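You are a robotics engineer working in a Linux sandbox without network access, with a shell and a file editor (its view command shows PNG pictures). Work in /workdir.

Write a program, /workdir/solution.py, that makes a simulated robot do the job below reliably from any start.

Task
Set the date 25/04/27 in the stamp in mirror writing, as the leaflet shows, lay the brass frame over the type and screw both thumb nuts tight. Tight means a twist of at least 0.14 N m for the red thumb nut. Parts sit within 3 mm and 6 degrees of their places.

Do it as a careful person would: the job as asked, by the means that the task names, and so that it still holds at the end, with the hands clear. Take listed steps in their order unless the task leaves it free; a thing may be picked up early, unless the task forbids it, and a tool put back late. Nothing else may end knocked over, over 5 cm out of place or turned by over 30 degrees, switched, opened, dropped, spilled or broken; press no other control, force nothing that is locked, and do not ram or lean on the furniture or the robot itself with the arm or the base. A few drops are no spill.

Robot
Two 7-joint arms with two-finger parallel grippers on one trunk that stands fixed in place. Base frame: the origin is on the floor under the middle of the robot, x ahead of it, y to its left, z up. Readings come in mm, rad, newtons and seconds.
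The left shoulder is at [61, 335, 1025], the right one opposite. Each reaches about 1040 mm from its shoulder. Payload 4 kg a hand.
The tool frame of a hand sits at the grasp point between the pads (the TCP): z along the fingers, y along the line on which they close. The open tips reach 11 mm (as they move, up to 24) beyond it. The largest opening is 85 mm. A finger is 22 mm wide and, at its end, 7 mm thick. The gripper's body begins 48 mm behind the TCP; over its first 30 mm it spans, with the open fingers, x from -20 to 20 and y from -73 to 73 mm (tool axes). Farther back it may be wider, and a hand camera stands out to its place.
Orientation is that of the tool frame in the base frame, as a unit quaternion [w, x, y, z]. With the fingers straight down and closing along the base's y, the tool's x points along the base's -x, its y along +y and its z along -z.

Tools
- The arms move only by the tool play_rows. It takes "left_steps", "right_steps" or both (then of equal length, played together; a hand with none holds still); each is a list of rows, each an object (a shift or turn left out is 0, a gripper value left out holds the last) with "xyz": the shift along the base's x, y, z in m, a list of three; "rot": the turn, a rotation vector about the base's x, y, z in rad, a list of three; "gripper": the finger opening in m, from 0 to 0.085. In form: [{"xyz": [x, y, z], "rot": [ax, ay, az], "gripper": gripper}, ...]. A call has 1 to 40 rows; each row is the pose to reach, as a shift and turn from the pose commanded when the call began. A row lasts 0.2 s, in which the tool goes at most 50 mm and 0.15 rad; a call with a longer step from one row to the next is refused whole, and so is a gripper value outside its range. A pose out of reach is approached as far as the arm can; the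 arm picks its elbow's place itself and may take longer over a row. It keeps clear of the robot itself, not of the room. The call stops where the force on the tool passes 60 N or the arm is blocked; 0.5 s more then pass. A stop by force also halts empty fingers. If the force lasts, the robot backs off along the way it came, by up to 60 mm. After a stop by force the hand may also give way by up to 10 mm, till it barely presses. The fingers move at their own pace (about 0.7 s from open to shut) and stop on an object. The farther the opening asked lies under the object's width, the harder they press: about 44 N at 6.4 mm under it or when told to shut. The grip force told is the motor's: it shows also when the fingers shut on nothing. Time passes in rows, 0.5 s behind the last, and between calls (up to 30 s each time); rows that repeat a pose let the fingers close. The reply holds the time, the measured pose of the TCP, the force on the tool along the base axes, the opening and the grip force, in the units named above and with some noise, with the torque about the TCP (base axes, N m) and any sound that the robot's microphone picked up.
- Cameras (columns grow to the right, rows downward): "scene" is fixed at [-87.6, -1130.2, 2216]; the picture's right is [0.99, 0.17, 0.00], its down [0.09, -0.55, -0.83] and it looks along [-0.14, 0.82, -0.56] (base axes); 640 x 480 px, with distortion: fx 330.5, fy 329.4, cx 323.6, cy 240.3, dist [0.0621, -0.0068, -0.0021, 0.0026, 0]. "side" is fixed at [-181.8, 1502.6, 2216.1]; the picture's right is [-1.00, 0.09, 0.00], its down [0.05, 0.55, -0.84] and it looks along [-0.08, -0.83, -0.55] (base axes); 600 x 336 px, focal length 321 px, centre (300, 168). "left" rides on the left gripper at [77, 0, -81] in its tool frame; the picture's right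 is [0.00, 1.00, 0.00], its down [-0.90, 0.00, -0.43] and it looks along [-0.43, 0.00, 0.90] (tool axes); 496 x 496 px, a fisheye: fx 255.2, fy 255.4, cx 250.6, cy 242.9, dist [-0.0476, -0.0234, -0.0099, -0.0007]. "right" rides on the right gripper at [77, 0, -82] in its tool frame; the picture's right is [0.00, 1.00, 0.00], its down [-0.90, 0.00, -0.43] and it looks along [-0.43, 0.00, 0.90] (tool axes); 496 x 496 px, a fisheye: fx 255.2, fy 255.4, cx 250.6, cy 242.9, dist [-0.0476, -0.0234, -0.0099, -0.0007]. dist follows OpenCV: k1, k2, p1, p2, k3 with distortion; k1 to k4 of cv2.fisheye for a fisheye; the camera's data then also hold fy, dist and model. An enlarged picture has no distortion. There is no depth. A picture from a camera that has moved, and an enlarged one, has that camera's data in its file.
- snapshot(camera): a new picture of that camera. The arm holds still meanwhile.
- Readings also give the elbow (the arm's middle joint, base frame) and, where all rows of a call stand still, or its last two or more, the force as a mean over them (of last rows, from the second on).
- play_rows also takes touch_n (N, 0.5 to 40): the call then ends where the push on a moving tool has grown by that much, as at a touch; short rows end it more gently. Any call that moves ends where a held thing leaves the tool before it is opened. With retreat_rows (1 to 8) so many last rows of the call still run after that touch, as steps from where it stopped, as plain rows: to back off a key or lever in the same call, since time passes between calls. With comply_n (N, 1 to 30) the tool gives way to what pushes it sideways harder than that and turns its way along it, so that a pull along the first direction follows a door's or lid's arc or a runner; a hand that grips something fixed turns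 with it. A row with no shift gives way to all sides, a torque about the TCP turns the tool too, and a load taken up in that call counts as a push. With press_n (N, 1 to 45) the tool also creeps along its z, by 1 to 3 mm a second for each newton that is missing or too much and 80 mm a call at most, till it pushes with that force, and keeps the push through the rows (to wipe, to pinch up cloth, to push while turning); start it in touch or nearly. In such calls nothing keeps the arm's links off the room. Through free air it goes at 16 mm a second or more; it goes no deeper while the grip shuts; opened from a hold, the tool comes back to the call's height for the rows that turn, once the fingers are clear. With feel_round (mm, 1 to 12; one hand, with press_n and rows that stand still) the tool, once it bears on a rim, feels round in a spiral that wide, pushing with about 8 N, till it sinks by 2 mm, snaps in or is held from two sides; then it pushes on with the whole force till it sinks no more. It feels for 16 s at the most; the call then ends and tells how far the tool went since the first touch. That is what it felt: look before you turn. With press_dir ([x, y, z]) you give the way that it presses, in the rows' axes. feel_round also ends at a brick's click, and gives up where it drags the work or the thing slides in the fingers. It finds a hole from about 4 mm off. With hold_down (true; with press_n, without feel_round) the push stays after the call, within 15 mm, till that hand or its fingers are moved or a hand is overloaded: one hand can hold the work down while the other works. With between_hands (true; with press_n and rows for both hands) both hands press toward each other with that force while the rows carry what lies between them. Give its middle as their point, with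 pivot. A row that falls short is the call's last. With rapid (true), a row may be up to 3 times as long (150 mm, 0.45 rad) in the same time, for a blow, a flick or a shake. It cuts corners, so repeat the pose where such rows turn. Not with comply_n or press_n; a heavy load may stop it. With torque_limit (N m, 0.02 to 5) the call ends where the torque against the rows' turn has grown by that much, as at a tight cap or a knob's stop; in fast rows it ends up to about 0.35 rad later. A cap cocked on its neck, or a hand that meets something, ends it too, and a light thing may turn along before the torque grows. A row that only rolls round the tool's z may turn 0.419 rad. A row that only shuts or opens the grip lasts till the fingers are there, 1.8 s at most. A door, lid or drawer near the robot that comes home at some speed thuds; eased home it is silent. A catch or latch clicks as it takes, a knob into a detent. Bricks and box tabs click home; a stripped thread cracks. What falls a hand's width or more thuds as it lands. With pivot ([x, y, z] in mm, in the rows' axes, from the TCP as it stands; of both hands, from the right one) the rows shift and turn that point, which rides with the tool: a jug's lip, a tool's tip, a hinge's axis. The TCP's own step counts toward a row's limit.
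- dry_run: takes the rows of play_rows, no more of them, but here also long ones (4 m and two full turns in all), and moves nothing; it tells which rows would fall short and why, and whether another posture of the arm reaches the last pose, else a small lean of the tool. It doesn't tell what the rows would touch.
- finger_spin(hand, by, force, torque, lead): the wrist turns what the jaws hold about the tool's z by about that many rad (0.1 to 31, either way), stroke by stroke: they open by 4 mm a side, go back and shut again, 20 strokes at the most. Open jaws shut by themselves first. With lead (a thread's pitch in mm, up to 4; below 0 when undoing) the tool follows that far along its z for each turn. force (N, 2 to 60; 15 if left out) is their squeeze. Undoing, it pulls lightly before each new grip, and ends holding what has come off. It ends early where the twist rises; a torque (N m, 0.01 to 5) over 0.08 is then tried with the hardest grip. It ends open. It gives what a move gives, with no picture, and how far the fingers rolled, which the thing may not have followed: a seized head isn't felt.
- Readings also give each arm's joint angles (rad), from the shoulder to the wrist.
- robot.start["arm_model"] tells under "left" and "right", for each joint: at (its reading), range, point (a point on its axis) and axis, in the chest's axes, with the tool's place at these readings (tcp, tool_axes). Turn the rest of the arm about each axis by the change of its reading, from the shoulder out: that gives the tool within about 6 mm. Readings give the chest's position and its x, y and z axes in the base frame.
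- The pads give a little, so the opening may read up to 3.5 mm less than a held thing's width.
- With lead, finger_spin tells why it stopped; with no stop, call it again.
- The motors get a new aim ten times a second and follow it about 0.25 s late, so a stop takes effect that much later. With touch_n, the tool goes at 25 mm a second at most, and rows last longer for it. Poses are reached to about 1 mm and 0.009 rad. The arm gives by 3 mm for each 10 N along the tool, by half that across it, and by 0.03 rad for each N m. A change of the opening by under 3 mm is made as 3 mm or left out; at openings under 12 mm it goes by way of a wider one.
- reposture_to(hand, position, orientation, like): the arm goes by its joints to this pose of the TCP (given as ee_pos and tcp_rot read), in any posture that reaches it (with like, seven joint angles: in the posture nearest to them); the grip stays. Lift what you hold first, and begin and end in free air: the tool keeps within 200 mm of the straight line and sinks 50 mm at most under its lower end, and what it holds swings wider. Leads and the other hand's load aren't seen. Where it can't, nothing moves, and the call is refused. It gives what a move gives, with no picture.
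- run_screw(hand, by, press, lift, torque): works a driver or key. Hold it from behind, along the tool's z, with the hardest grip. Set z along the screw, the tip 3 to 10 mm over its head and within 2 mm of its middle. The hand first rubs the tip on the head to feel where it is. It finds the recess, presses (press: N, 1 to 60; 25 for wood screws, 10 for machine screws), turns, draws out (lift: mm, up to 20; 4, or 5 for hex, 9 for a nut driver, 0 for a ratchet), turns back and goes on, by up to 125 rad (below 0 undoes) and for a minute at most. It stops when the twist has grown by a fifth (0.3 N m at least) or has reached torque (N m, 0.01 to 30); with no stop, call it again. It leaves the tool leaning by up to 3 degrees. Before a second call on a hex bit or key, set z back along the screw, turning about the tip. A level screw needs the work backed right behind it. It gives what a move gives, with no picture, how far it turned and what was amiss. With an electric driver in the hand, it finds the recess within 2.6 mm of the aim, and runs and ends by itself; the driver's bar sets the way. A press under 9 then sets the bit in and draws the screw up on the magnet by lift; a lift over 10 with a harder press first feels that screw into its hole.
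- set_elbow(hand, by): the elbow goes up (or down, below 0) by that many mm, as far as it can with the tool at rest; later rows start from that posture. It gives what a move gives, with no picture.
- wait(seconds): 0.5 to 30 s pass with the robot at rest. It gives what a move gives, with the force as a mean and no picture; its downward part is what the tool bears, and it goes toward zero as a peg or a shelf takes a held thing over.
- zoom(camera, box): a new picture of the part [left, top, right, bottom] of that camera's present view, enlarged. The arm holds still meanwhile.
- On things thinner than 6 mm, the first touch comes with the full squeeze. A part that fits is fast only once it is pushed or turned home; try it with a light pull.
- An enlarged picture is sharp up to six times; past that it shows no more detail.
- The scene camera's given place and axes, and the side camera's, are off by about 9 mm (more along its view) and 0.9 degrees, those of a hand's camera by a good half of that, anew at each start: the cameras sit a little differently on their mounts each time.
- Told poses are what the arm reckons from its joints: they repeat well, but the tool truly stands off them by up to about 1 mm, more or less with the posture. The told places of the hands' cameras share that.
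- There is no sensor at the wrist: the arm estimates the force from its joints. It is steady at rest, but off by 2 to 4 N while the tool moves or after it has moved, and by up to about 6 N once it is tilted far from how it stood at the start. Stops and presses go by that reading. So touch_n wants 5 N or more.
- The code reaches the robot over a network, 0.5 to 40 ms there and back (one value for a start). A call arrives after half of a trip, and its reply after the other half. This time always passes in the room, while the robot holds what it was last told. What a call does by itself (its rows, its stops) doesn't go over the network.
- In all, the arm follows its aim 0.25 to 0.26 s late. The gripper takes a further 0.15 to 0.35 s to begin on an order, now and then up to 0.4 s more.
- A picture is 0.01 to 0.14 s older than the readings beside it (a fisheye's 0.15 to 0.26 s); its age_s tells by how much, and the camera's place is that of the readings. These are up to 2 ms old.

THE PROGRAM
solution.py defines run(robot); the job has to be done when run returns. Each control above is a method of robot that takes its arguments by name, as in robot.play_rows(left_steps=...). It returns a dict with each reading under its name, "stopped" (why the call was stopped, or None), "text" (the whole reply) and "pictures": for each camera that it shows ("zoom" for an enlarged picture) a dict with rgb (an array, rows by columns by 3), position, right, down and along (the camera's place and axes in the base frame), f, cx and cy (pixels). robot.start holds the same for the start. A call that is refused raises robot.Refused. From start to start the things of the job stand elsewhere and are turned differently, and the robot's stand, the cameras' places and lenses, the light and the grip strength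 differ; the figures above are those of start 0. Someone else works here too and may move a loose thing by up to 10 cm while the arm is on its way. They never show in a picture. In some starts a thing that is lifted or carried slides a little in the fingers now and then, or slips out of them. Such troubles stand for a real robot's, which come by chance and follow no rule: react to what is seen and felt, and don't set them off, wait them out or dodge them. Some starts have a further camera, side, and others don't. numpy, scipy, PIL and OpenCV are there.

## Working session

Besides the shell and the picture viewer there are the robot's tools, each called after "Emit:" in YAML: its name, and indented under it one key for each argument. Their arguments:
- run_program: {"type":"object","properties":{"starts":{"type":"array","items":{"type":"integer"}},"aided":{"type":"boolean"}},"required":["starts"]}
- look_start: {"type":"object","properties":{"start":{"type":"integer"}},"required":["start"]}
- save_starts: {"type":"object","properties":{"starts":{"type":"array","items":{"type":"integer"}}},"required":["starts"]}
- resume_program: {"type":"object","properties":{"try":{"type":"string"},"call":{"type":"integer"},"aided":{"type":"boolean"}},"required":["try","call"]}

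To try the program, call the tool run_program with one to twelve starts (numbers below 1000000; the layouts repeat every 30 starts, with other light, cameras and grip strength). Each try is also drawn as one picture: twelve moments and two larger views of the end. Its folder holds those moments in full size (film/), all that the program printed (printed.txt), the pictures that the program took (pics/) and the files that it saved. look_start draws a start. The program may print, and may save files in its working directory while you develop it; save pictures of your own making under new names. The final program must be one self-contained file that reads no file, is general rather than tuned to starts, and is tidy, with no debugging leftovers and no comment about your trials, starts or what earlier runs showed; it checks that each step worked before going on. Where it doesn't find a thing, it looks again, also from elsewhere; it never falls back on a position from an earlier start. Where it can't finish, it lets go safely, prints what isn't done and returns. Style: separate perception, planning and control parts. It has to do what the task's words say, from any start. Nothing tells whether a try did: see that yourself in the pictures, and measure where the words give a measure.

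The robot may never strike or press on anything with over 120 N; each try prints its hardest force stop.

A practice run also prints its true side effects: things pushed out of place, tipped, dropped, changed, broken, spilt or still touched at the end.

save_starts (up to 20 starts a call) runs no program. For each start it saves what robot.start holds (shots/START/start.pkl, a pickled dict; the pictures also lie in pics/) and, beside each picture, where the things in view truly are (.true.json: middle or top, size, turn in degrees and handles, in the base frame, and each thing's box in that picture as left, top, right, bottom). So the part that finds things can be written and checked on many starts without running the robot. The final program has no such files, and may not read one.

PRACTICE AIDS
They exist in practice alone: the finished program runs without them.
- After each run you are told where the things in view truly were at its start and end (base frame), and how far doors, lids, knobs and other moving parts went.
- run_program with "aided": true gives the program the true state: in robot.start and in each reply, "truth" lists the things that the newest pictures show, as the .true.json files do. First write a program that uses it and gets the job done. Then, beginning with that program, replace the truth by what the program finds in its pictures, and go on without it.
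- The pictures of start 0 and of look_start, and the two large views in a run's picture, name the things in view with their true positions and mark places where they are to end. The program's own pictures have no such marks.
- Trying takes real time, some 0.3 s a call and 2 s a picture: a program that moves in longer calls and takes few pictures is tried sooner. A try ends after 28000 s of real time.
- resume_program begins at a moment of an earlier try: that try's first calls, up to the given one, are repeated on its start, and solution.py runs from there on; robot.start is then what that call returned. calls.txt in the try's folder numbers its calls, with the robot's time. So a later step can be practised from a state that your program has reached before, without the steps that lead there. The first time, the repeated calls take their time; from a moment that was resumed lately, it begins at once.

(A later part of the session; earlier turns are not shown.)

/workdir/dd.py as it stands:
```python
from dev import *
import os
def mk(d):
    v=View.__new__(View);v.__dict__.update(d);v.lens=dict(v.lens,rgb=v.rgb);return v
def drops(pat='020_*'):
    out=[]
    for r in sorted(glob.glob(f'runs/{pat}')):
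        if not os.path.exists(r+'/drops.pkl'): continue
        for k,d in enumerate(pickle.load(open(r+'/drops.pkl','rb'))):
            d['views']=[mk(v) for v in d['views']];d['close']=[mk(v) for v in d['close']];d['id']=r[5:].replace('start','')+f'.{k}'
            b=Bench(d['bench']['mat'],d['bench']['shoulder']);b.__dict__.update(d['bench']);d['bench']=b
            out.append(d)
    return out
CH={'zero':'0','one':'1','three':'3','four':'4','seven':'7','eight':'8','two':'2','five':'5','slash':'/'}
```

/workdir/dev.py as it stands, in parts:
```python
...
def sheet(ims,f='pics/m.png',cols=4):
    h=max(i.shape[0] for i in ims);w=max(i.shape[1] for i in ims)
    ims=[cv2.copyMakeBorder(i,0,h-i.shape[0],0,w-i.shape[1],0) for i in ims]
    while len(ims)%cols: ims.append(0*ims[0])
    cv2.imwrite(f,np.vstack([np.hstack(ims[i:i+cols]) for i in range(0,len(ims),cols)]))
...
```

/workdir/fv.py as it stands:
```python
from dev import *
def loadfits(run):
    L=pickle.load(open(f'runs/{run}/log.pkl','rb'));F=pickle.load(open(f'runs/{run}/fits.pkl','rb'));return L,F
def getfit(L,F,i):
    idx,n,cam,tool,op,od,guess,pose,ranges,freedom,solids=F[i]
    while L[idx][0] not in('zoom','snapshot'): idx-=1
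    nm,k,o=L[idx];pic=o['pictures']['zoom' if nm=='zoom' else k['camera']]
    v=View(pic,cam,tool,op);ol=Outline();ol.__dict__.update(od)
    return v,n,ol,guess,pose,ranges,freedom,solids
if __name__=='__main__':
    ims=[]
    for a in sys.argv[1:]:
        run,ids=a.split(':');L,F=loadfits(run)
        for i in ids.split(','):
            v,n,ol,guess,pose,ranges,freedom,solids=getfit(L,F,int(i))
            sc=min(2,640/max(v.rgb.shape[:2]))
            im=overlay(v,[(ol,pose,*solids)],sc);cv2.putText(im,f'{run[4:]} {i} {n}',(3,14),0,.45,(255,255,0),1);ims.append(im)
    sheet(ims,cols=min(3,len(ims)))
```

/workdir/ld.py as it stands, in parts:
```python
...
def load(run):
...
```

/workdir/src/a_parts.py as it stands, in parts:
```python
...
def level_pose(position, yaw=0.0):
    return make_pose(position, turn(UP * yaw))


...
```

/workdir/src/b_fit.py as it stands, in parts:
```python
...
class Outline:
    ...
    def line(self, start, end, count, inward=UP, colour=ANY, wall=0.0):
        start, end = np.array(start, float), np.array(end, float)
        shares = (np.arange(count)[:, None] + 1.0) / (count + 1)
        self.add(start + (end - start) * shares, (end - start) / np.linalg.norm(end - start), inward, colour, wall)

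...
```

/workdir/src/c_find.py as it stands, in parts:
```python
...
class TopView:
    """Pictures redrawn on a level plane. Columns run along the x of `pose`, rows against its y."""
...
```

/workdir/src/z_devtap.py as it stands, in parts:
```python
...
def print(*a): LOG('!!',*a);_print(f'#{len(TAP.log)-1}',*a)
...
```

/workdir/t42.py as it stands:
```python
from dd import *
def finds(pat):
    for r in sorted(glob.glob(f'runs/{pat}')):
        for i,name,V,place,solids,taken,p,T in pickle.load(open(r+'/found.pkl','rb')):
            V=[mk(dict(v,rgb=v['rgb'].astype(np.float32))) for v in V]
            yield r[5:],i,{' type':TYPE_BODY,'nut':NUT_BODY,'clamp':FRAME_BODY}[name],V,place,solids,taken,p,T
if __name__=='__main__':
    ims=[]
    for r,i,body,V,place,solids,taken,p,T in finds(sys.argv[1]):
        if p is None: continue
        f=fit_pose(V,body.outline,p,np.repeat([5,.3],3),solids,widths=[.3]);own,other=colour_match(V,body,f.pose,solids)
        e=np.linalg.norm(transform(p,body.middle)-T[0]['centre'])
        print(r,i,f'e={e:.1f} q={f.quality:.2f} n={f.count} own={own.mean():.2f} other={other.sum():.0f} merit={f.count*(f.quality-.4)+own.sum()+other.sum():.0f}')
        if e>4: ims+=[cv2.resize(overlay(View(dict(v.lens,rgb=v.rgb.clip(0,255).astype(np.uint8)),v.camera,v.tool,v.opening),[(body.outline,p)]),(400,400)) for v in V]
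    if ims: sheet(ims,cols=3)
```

Emit:
run_program:
  starts: [0,4,10,12]
  aided: true

```text
start 0: the program ran to its end; ended at 331 s after 216 calls; force stops 0; side effects: none; picture: runs/022_start0/film.png
truly, at the start (base frame, mm): date stamp holder middle [760.0, 163.0, 745.0], turned 92.0 degrees; zero type middle [686.0, 389.0, 744.0], turned -93.0 degrees; two type middle [682.0, 313.0, 744.0], turned -93.0 degrees; two type middle [680.0, 275.0, 744.0], turned -93.0 degrees; four type middle [676.0, 199.0, 744.0], turned -93.0 degrees; five type middle [630.0, 392.0, 744.0], turned -93.0 degrees; seven type middle [628.0, 354.0, 744.0], turned -93.0 degrees; slash type middle [624.0, 278.0, 744.0], turned -93.0 degrees; slash type middle [622.0, 240.0, 744.0], turned -93.0 degrees; brass clamp frame middle [613.0, 49.0, 732.0], turned -99.0 degrees; red thumb nut middle [767.0, 330.0, 726.0], turned -19.0 degrees; red thumb nut middle [819.0, 0.0, 726.0], turned 159.0 degrees; drinking water tap middle [270.0, 465.0, 807.0], turned to 0.0 degrees (shut 0.0, open 25.0); eight type middle [626.0, 316.0, 744.0], turned -93.0 degrees; one type middle [684.0, 351.0, 744.0], turned -93.0 degrees; frame rest middle [613.0, 49.0, 725.0], turned -99.0 degrees
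truly, at the end (base frame, mm): date stamp holder middle [743.0, 179.0, 745.0], turned 81.0 degrees; zero type middle [741.0, 170.0, 760.0], turned -100.0 degrees; two type middle [751.0, 223.0, 760.0], turned -99.0 degrees; two type middle [733.0, 117.0, 760.0], turned -99.0 degrees; four type middle [745.0, 188.0, 760.0], turned -100.0 degrees; five type middle [736.0, 134.0, 760.0], turned -100.0 degrees; seven type middle [753.0, 241.0, 760.0], turned -99.0 degrees; slash type middle [739.0, 152.0, 760.0], turned -99.0 degrees; slash type middle [748.0, 205.0, 760.0], turned -99.0 degrees; brass clamp frame middle [662.0, 57.0, 722.0], turned -103.0 degrees; red thumb nut middle [819.0, 0.0, 726.0], turned 159.0 degrees; frame rest middle [597.0, 54.0, 725.0], turned -109.0 degrees; three type middle [677.0, 237.0, 744.0], turned -93.0 degrees; type rack middle [653.0, 295.0, 726.0], turned -93.0 degrees; eight type middle [626.0, 316.0, 744.0], turned -93.0 degrees; one type middle [684.0, 351.0, 744.0], turned -93.0 degrees
truly, parts that move: drinking water tap turns from 0 (shut) to 25 (open) degrees: 0 at the start, 0 to 0 on the way, 0 at the end
#129 DROP frame 4/14
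#131 Looking again: the frame is no longer in the hand.
#149  found tilt 0 z 0 true brass clamp frame 180 e=3.7
#149 Putting the frame right.
#149 Looking again: there is no room to take the fallen part.
#165  found tilt 0 z 2 true brass clamp frame 180 e=1.2
#165 Putting the frame right.
#165 Looking again: there is no room to take the fallen part.
#181  found tilt 1 z 2 true brass clamp frame 180 e=1.0
#181 Putting the frame right.
#181 Looking again: there is no room to take the fallen part.
#199  found tilt 1 z 2 true brass clamp frame 180 e=1.2
#199 Putting the frame right.
#199 Looking again: there is no room to take the fallen part.
#215  found tilt 0 z 2 true brass clamp frame 180 e=1.0
#215 Putting the frame right.
#215 Stopped: there is no room to take the fallen part. Not done: laying the frame, putting on both nuts, tightening the nuts.

start 4: the program ran to its end; ended at 783 s after 399 calls; force stops 0; side effects: none; picture: runs/022_start4/film.png
truly, at the start (base frame, mm): date stamp holder middle [634.0, 408.0, 745.0], turned -37.0 degrees; zero type middle [347.0, 731.0, 744.0], turned -45.0 degrees; two type middle [400.0, 677.0, 744.0], turned -45.0 degrees; two type middle [427.0, 650.0, 744.0], turned -45.0 degrees; four type middle [480.0, 596.0, 744.0], turned -45.0 degrees; five type middle [307.0, 692.0, 744.0], turned -45.0 degrees; seven type middle [334.0, 665.0, 744.0], turned -45.0 degrees; slash type middle [387.0, 611.0, 744.0], turned -45.0 degrees; slash type middle [414.0, 584.0, 744.0], turned -45.0 degrees; brass clamp frame middle [391.0, 422.0, 732.0], turned -55.0 degrees; red thumb nut middle [515.0, 306.0, 726.0], turned 70.0 degrees; red thumb nut middle [536.0, 508.0, 726.0], turned -148.0 degrees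; three type middle [454.0, 623.0, 744.0], turned -45.0 degrees; date stamp leaflet middle [565.0, 749.0, 853.0], turned -45.0 degrees; eight type middle [361.0, 638.0, 744.0], turned -45.0 degrees; one type middle [374.0, 704.0, 744.0], turned -45.0 degrees
truly, at the end (base frame, mm): date stamp holder middle [636.0, 408.0, 745.0], turned -37.0 degrees; zero type middle [644.0, 403.0, 760.0], turned -36.0 degrees; two type middle [600.0, 435.0, 760.0], turned -37.0 degrees; two type middle [687.0, 370.0, 760.0], turned -36.0 degrees; four type middle [629.0, 414.0, 760.0], turned -36.0 degrees; five type middle [673.0, 381.0, 760.0], turned -37.0 degrees; seven type middle [586.0, 446.0, 760.0], turned -36.0 degrees; slash type middle [659.0, 392.0, 760.0], turned -37.0 degrees; slash type middle [615.0, 424.0, 760.0], turned -36.0 degrees; brass clamp frame middle [637.0, 408.0, 758.0], turned -37.0 degrees; red thumb nut middle [708.0, 355.0, 767.0], turned -52.0 degrees; red thumb nut middle [565.0, 461.0, 773.0], turned 68.0 degrees; frame rest middle [392.0, 422.0, 725.0], turned -55.0 degrees; three type middle [454.0, 623.0, 744.0], turned -45.0 degrees; eight type middle [360.0, 638.0, 744.0], turned -45.0 degrees; type rack middle [394.0, 644.0, 726.0], turned -45.0 degrees
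#126 DROP frame 3/16
#128 Looking again: the frame is no longer in the hand.
#165 DROP nut 0/14
#167 Looking again: the nut is no longer in the hand.
#184  found tilt 87 z 11 true red thumb nut 90 e=1.0
#184 Putting the nut right.
#197  found tilt 87 z 11 true red thumb nut 90 e=0.7
#197 Putting the nut right.
#211  found tilt 0 z 6 true red thumb nut 0 e=1.1
#211 Looking again: the nut did not lie as it should.
#331 DROP nut 2/11
#333 Looking again: the nut is no longer in the hand.
#350  found tilt 179 z 6 true red thumb nut 180 e=1.4
#350 Putting the nut right.
#364  found tilt 84 z 11 true red thumb nut 90 e=1.9
#364 Putting the nut right.
#378  found tilt 2 z 6 true red thumb nut 0 e=1.1
#378 Looking again: the nut did not lie as it should.
#398 REACHED

start 10: the program ran to its end; ended at 621 s after 335 calls; force stops 0; side effects: none; picture: runs/022_start10/film.png
truly, at the start (base frame, mm): date stamp holder middle [607.0, -482.0, 745.0], turned -125.0 degrees; zero type middle [718.0, -234.0, 744.0], turned -138.0 degrees; two type middle [661.0, -285.0, 744.0], turned -138.0 degrees; two type middle [633.0, -311.0, 744.0], turned -138.0 degrees; four type middle [577.0, -362.0, 744.0], turned -138.0 degrees; five type middle [680.0, -193.0, 744.0], turned -138.0 degrees; seven type middle [652.0, -218.0, 744.0], turned -138.0 degrees; slash type middle [595.0, -269.0, 744.0], turned -138.0 degrees; slash type middle [567.0, -295.0, 744.0], turned -138.0 degrees; brass clamp frame middle [438.0, -471.0, 732.0], turned -122.0 degrees; red thumb nut middle [713.0, -381.0, 726.0], turned 138.0 degrees; red thumb nut middle [293.0, -602.0, 726.0], turned 24.0 degrees; frame rest middle [438.0, -471.0, 725.0], turned -122.0 degrees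; drinking water tap middle [484.0, 103.0, 807.0], turned to 0.0 degrees (shut 0.0, open 25.0); three type middle [605.0, -336.0, 744.0], turned -138.0 degrees; mailer leaflet middle [510.0, -857.0, 853.0], turned 45.0 degrees
truly, at the end (base frame, mm): date stamp holder middle [608.0, -484.0, 745.0], turned -125.0 degrees; zero type middle [603.0, -492.0, 760.0], turned -125.0 degrees; two type middle [573.0, -535.0, 760.0], turned -125.0 degrees; two type middle [634.0, -448.0, 760.0], turned -125.0 degrees; four type middle [614.0, -477.0, 760.0], turned -125.0 degrees; five type middle [583.0, -521.0, 760.0], turned -125.0 degrees; seven type middle [645.0, -433.0, 760.0], turned -125.0 degrees; slash type middle [593.0, -507.0, 760.0], turned -125.0 degrees; slash type middle [624.0, -462.0, 760.0], turned -125.0 degrees; brass clamp frame middle [608.0, -485.0, 758.0], turned -125.0 degrees; red thumb nut middle [557.0, -557.0, 767.0], turned 59.0 degrees; red thumb nut middle [660.0, -411.0, 773.0], turned 104.0 degrees; frame rest middle [438.0, -471.0, 725.0], turned -122.0 degrees; three type middle [605.0, -336.0, 744.0], turned -138.0 degrees; type rack middle [628.0, -277.0, 726.0], turned -138.0 degrees; eight type middle [624.0, -244.0, 744.0], turned -138.0 degrees
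truly, parts that move: drinking water tap turns from 0 (shut) to 25 (open) degrees: 0 at the start, 0 to 0 on the way, 0 at the end
#121 DROP frame 9/14
#123 Looking again: the frame is no longer in the hand.
#138 DROP nut 0/15
#140 Looking again: the nut is no longer in the hand.
#258  found tilt 5 z 6 true red thumb nut 0 e=0.8
#258 Looking again: the nut did not lie as it should.
#273 DROP nut 0/22
#275 Looking again: the nut is no longer in the hand.
#291  found tilt 180 z 6 true red thumb nut 0 e=36.9
#291 Putting the nut right.
#303  found tilt 87 z 11 true red thumb nut 90 e=1.5
#303 Putting the nut right.
#315  found tilt 2 z 6 true red thumb nut 0 e=0.7
#315 Looking again: the nut did not lie as it should.
#334 REACHED

start 12: the program ran to its end; ended at 654 s after 355 calls; force stops 0; side effects: none; picture: runs/022_start12/film.png
truly, at the start (base frame, mm): date stamp holder middle [502.0, -606.0, 745.0], turned 27.0 degrees; zero type middle [739.0, -268.0, 744.0], turned -132.0 degrees; two type middle [687.0, -324.0, 744.0], turned -132.0 degrees; two type middle [662.0, -352.0, 744.0], turned -132.0 degrees; four type middle [611.0, -408.0, 744.0], turned -132.0 degrees; five type middle [697.0, -230.0, 744.0], turned -132.0 degrees; seven type middle [672.0, -258.0, 744.0], turned -132.0 degrees; slash type middle [620.0, -314.0, 744.0], turned -132.0 degrees; slash type middle [595.0, -343.0, 744.0], turned -132.0 degrees; brass clamp frame middle [416.0, -446.0, 732.0], turned -135.0 degrees; red thumb nut middle [422.0, -721.0, 726.0], turned 15.0 degrees; red thumb nut middle [692.0, -435.0, 726.0], turned 90.0 degrees; drinking water tap middle [484.0, 103.0, 807.0], turned to 0.0 degrees (shut 0.0, open 25.0); frame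 rest middle [416.0, -446.0, 725.0], turned -135.0 degrees; three type middle [636.0, -380.0, 744.0], turned -132.0 degrees; date stamp leaflet middle [819.0, -565.0, 853.0], turned -135.0 degrees
truly, at the end (base frame, mm): date stamp holder middle [502.0, -607.0, 745.0], turned 27.0 degrees; zero type middle [494.0, -612.0, 760.0], turned -152.0 degrees; two type middle [542.0, -587.0, 760.0], turned -153.0 degrees; two type middle [446.0, -636.0, 760.0], turned -153.0 degrees; four type middle [510.0, -603.0, 760.0], turned -153.0 degrees; five type middle [462.0, -628.0, 760.0], turned -153.0 degrees; seven type middle [558.0, -579.0, 760.0], turned -153.0 degrees; slash type middle [478.0, -620.0, 760.0], turned -153.0 degrees; slash type middle [526.0, -595.0, 760.0], turned -153.0 degrees; brass clamp frame middle [502.0, -607.0, 758.0], turned -153.0 degrees; red thumb nut middle [422.0, -648.0, 767.0], turned 122.0 degrees; red thumb nut middle [581.0, -567.0, 773.0], turned 154.0 degrees; frame rest middle [416.0, -446.0, 725.0], turned -135.0 degrees; three type middle [636.0, -380.0, 744.0], turned -132.0 degrees; eight type middle [646.0, -286.0, 744.0], turned -132.0 degrees; type rack middle [654.0, -319.0, 726.0], turned -132.0 degrees
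truly, parts that move: drinking water tap turns from 0 (shut) to 25 (open) degrees: 0 at the start, 0 to 0 on the way, 0 at the end
#121 DROP frame 3/14
#123 Looking again: the frame is no longer in the hand.
#165 DROP nut 1/16
#167 Looking again: the nut is no longer in the hand.
#184  found tilt 93 z 10 true red thumb nut 90 e=0.7
#184 Putting the nut right.
#197  found tilt 0 z 6 true red thumb nut 0 e=0.4
#197 Looking again: the nut did not lie as it should.
#213  found tilt 1 z 6 true red thumb nut 0 e=0.6
#213 Looking again: the nut did not lie as it should.
#333 DROP nut 3/15
#335 Looking again: the nut is no longer in the hand.
#354 REACHED
```

```bash
cd /workdir && cat > t45.py <<'EOF'
from t42 import *
ims=[]
for r,i,body,V,place,solids,taken,p,T in finds('022_start0'):
    if i==165: ims+=[cv2.resize(v.rgb.clip(0,255).astype(np.uint8)[...,::-1],(430,430)) for v in V]
D=[d for d in drops() if d['name']=='frame' and d['close']]
for d in D: ims.append(cv2.resize(d['close'][2].rgb[...,::-1],(430,430)))
sheet(ims,cols=3)
EOF
python3 t45.py; grep -n -B14 "found tilt 5 z 6" runs/022_start10/log.txt | grep -v zoom | cut -c1-170 | head -12;  grep -n -B14 "found tilt 1 z 6" runs/022_start12/log.txt | grep -v zoom | cut -c1-170 | head -12
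```

```text
519-> put_nut_on [-1]
520-> pick_nut []
521-  #251 t=462.7 play_rows {'right_steps': 20} p=[298.4, -594.7, 771.8] F=[0.0, -0.9, 0.0] T=[0.16, -0.15, 0.1] w=32.8 g=0.1 j=[-0.74, 0.6, 0.14, 2.16, -0.21, 0.4, 0.25
523-    fit71 NUT [ 297.37 -596.02  732.08    0.      0.    134.69] d [-0.24  1.85  0.03  0.    0.   -0.  ] q=0.19 n=70
524-> recover []
525-> examine []
526-  #253 t=467.5 play_rows {'right_steps': 17} p=[330.1, -654.8, 834.9] F=[-1.5, -1.6, 0.5] T=[0.17, -0.33, -0.07] w=85.1 g=0.0 j=[-1.05, 0.57, -0.24, 1.88, 0.2, 0.72, 
528-  #255 t=469.2 play_rows {'right_steps': 6} p=[238.5, -562.8, 835.2] F=[-0.8, -1.3, 0.1] T=[0.29, -0.29, -0.21] w=85.1 g=0.0 j=[-1.12, 0.36, -0.26, 2.29, 0.19, 0.51, 
530-  #257 t=470.8 play_rows {'right_steps': 5} p=[227.3, -664.9, 834.6] F=[-1.2, -1.0, 0.8] T=[0.09, -0.18, 0.0] w=85.1 g=0.0 j=[-1.29, 0.49, -0.25, 2.04, 0.2, 0.64, 1.6
532-  FB nut [ 298.52 -594.54  732.05    0.      0.   -135.31] [ 293.25 -601.95  732.33   -2.85    3.72  173.47] true red thumb nut 0 e=0.8
533:!!  found tilt 5 z 6 true red thumb nut 0 e=0.8
485-> put_nut_on [1]
486-> pick_nut []
487-  #206 t=326.6 play_rows {'right_steps': 15} p=[345.7, -620.7, 772.1] F=[-1.4, 1.2, 0.6] T=[-0.15, -0.15, -0.01] w=32.7 g=0.1 j=[-0.64, 0.66, 0.22, 1.99, -0.29, 0.52,
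489-    fit67 NUT [ 344.05 -626.06  732.42    0.     -0.    134.69] d [-2.68  5.12  0.    0.   -0.   -0.  ] q=0.50 n=70
490-> recover []
491-> examine []
492-  #208 t=331.5 play_rows {'right_steps': 17} p=[377.6, -680.8, 836.1] F=[-2.2, 3.2, -1.0] T=[-0.27, -0.18, -0.02] w=85.1 g=0.1 j=[-0.94, 0.64, -0.16, 1.71, 0.13, 0.8,
494-  #210 t=333.2 play_rows {'right_steps': 6} p=[285.7, -588.6, 836.3] F=[-0.2, 0.4, -0.6] T=[0.03, -0.16, -0.1] w=85.1 g=0.0 j=[-0.99, 0.43, -0.17, 2.14, 0.13, 0.58, 1
496-  #212 t=334.8 play_rows {'right_steps': 5} p=[274.1, -690.8, 835.8] F=[-0.6, -0.5, -0.6] T=[0.28, -0.08, -0.17] w=85.1 g=0.1 j=[-1.14, 0.55, -0.14, 1.89, 0.12, 0.71,
498-  FB nut [ 345.81 -620.55  732.41    0.      0.   -135.31] [ 343.85 -625.39  731.82    0.03    0.64   70.38] true red thumb nut 0 e=0.6
499:!!  found tilt 1 z 6 true red thumb nut 0 e=0.6
```

View /workdir/pics/m.png

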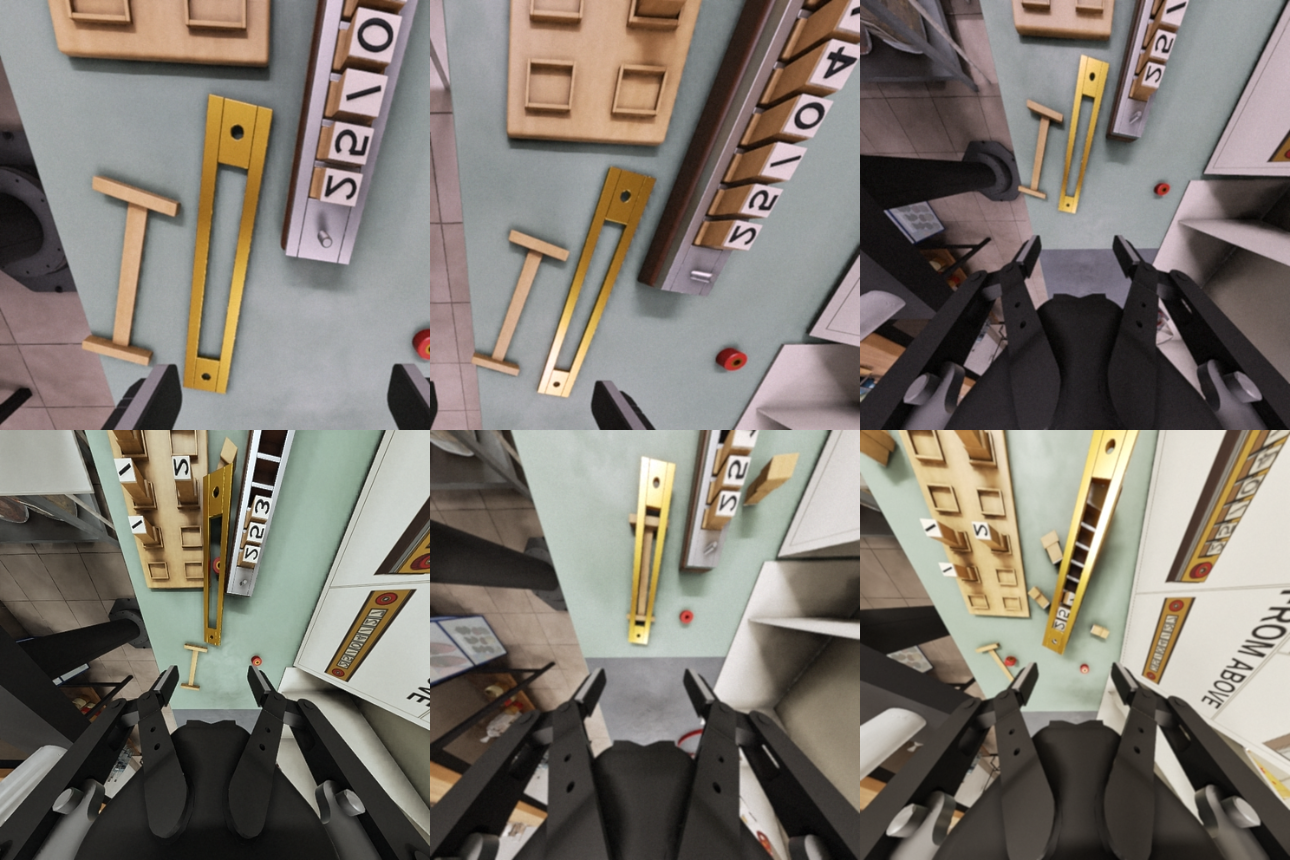

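```bash
cd /workdir && python3 fv.py 022_start10:71 022_start12:67,66; grep -h -A3 "> pick_nut" runs/019_*/log.txt runs/022_*/log.txt | grep "NUT" | sed -e 's/.* d \[/[/' | awk '{print}' | sed -e 's/  */ /g' | cut -c1-60 | paste - - 
```

```text
[1.7 1.74 0.18 0. 0. 0. ] q=1.00 n=70	[-0.14 1.64 0.26 -0. 0. -0. ] q=1.00 n=70
[1.06 0.3 0.06 0. 0. 0. ] q=1.00 n=70	[-0.41 1.5 0.05 -0. 0. 0. ] q=1.00 n=70
[-1.01 3.27 0.1 -0. 0. -0. ] q=1.00 n=70	[ 0.09 0.11 0.06 -0. 0. 0. ] q=1.00 n=70
[-3.19 0.88 -0.12 0. 0. -0. ] q=1.00 n=70	[-3.26 0.33 -0.3 -0. 0. -0. ] q=1.00 n=70
[0.16 0.17 0.29 0. 0. 0. ] q=1.00 n=70	[-2.13 0.05 0.03 -0. 0. 0. ] q=1.00 n=70
[-0.26 0.42 0.04 -0. 0. 0. ] q=1.00 n=70	[-1.71 1. -0.06 0. 0. 0. ] q=1.00 n=70
[0.31 0.21 0.03 0. 0. 0. ] q=1.00 n=70	[-0.24 0.64 0.33 -0. 0. 0. ] q=1.00 n=70
[-0.9 0.94 0.24 -0. 0. 0. ] q=1.00 n=70	[-0.53 1.65 0.49 0. 0. -0. ] q=0.99 n=70
[-0.13 0.43 0.51 0. 0. 0. ] q=1.00 n=70	[ 0.97 2.07 -0.01 0. 0. -0. ] q=1.00 n=70
[ 0.65 3.03 0.04 0. 0. -0. ] q=1.00 n=70	[-0.24 1.85 0.03 0. 0. -0. ] q=0.19 n=70
[ 0.44 5.7 0.1 0. 0. -0. ] q=1.00 n=70	[ 0.48 3.41 0.32 -0. 0. 0. ] q=0.56 n=70
[ 0.39 2.89 0.19 0. 0. -0. ] q=1.00 n=70	[-3.59 -0.32 0.07 0. 0. 0. ] q=1.00 n=70
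[-2. 6.82 -0.02 0. 0. 0. ] q=0.09 n=70	[-2.68 5.12 0. 0. -0. -0. ] q=0.50 n=70
[ 0.46 2.21 -0.1 -0. 0. -0. ] q=1.00 n=70	[-0.48 2.11 -0.43 -0. 0. 0. ] q=1.00 n=70
[-2.43 3.17 -0.29 -0. 0. 0. ] q=1.00 n=70	[ 0.1 0.96 0.3 0. 0. -0. ] q=1.00 n=70
[ 3.48 -1.83 0.03 -0. -0. 0. ] q=0.30 n=70	[-3.02 1.1 -0.28 0. 0. 0. ] q=1.00 n=70
[-1.28 -3.03 -0.32 0. 0. -0. ] q=1.00 n=70	[-0.37 -1.23 0.42 0. 0. 0. ] q=0.46 n=70
[-6.3 1.94 0.14 -0. 0. 0. ] q=1.00 n=70	
```

View /workdir/pics/m.png

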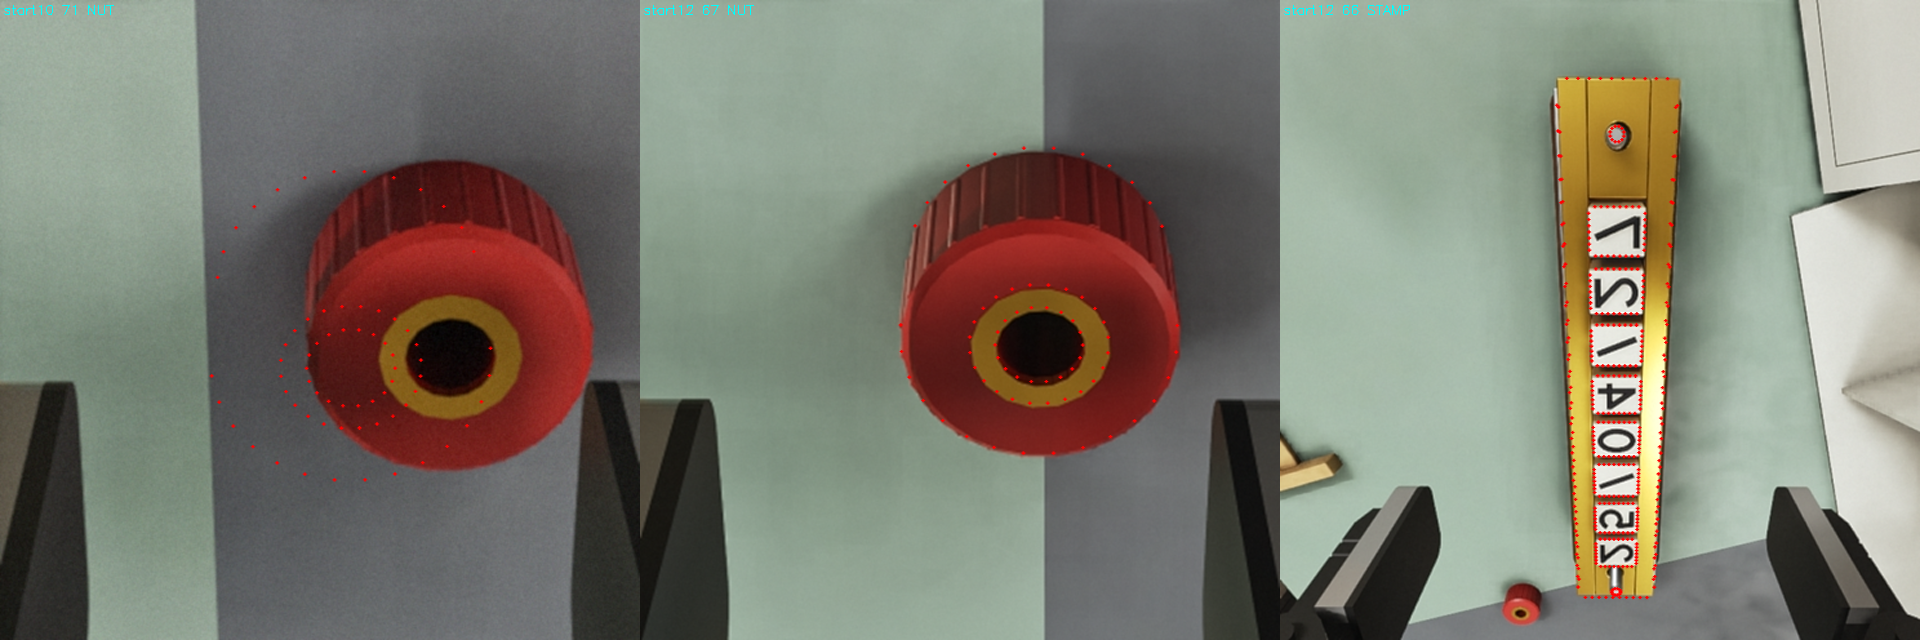

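```bash
cd /workdir && cat > t46.py <<'EOF'
from t42 import *
for r,i,body,V,place,solids,taken,p,T in finds('022_start0'):
    if i==165:
        top=TopView(V[:2],level_pose([597,54,730],np.radians(-109)),(75,35),0.125)
        im=top.rgb.clip(0,255).astype(np.uint8)[...,::-1].copy()
        for x in range(-70,71,10): cv2.line(im,(600+8*x,0),(600+8*x,14),(0,0,255));cv2.line(im,(600+8*x,274),(600+8*x,286),(0,0,255))
        for y in range(-30,31,5): cv2.line(im,(594,280+8*y),(606,280+8*y),(255,0,0))
        cv2.imwrite('pics/m.png',im)
EOF
python3 t46.py; ls shots | wc -l; ls shots/0; python3 -c "
import json,glob
t=json.load(open(glob.glob('/workdir/shots/0/*.true.json')[0] if glob.glob('/workdir/shots/0/*.true.json') else glob.glob('/workdir/shots/0/pics/*scene*.true.json')[0]))
t=t['things'] if isinstance(t,dict) else t
print([x for x in t if 'rest' in x['name']])"
```

```text
30
pics
start.pkl
[{'name': 'frame rest', 'centre': [613.0, 49.0, 725.0], 'size': [128.0, 50.0, 10.0], 'yaw': -99.0, 'tilt': 0, 'foot_top_z': [720.0, 730.0], 'box': [495, 350, 510, 374]}]
```

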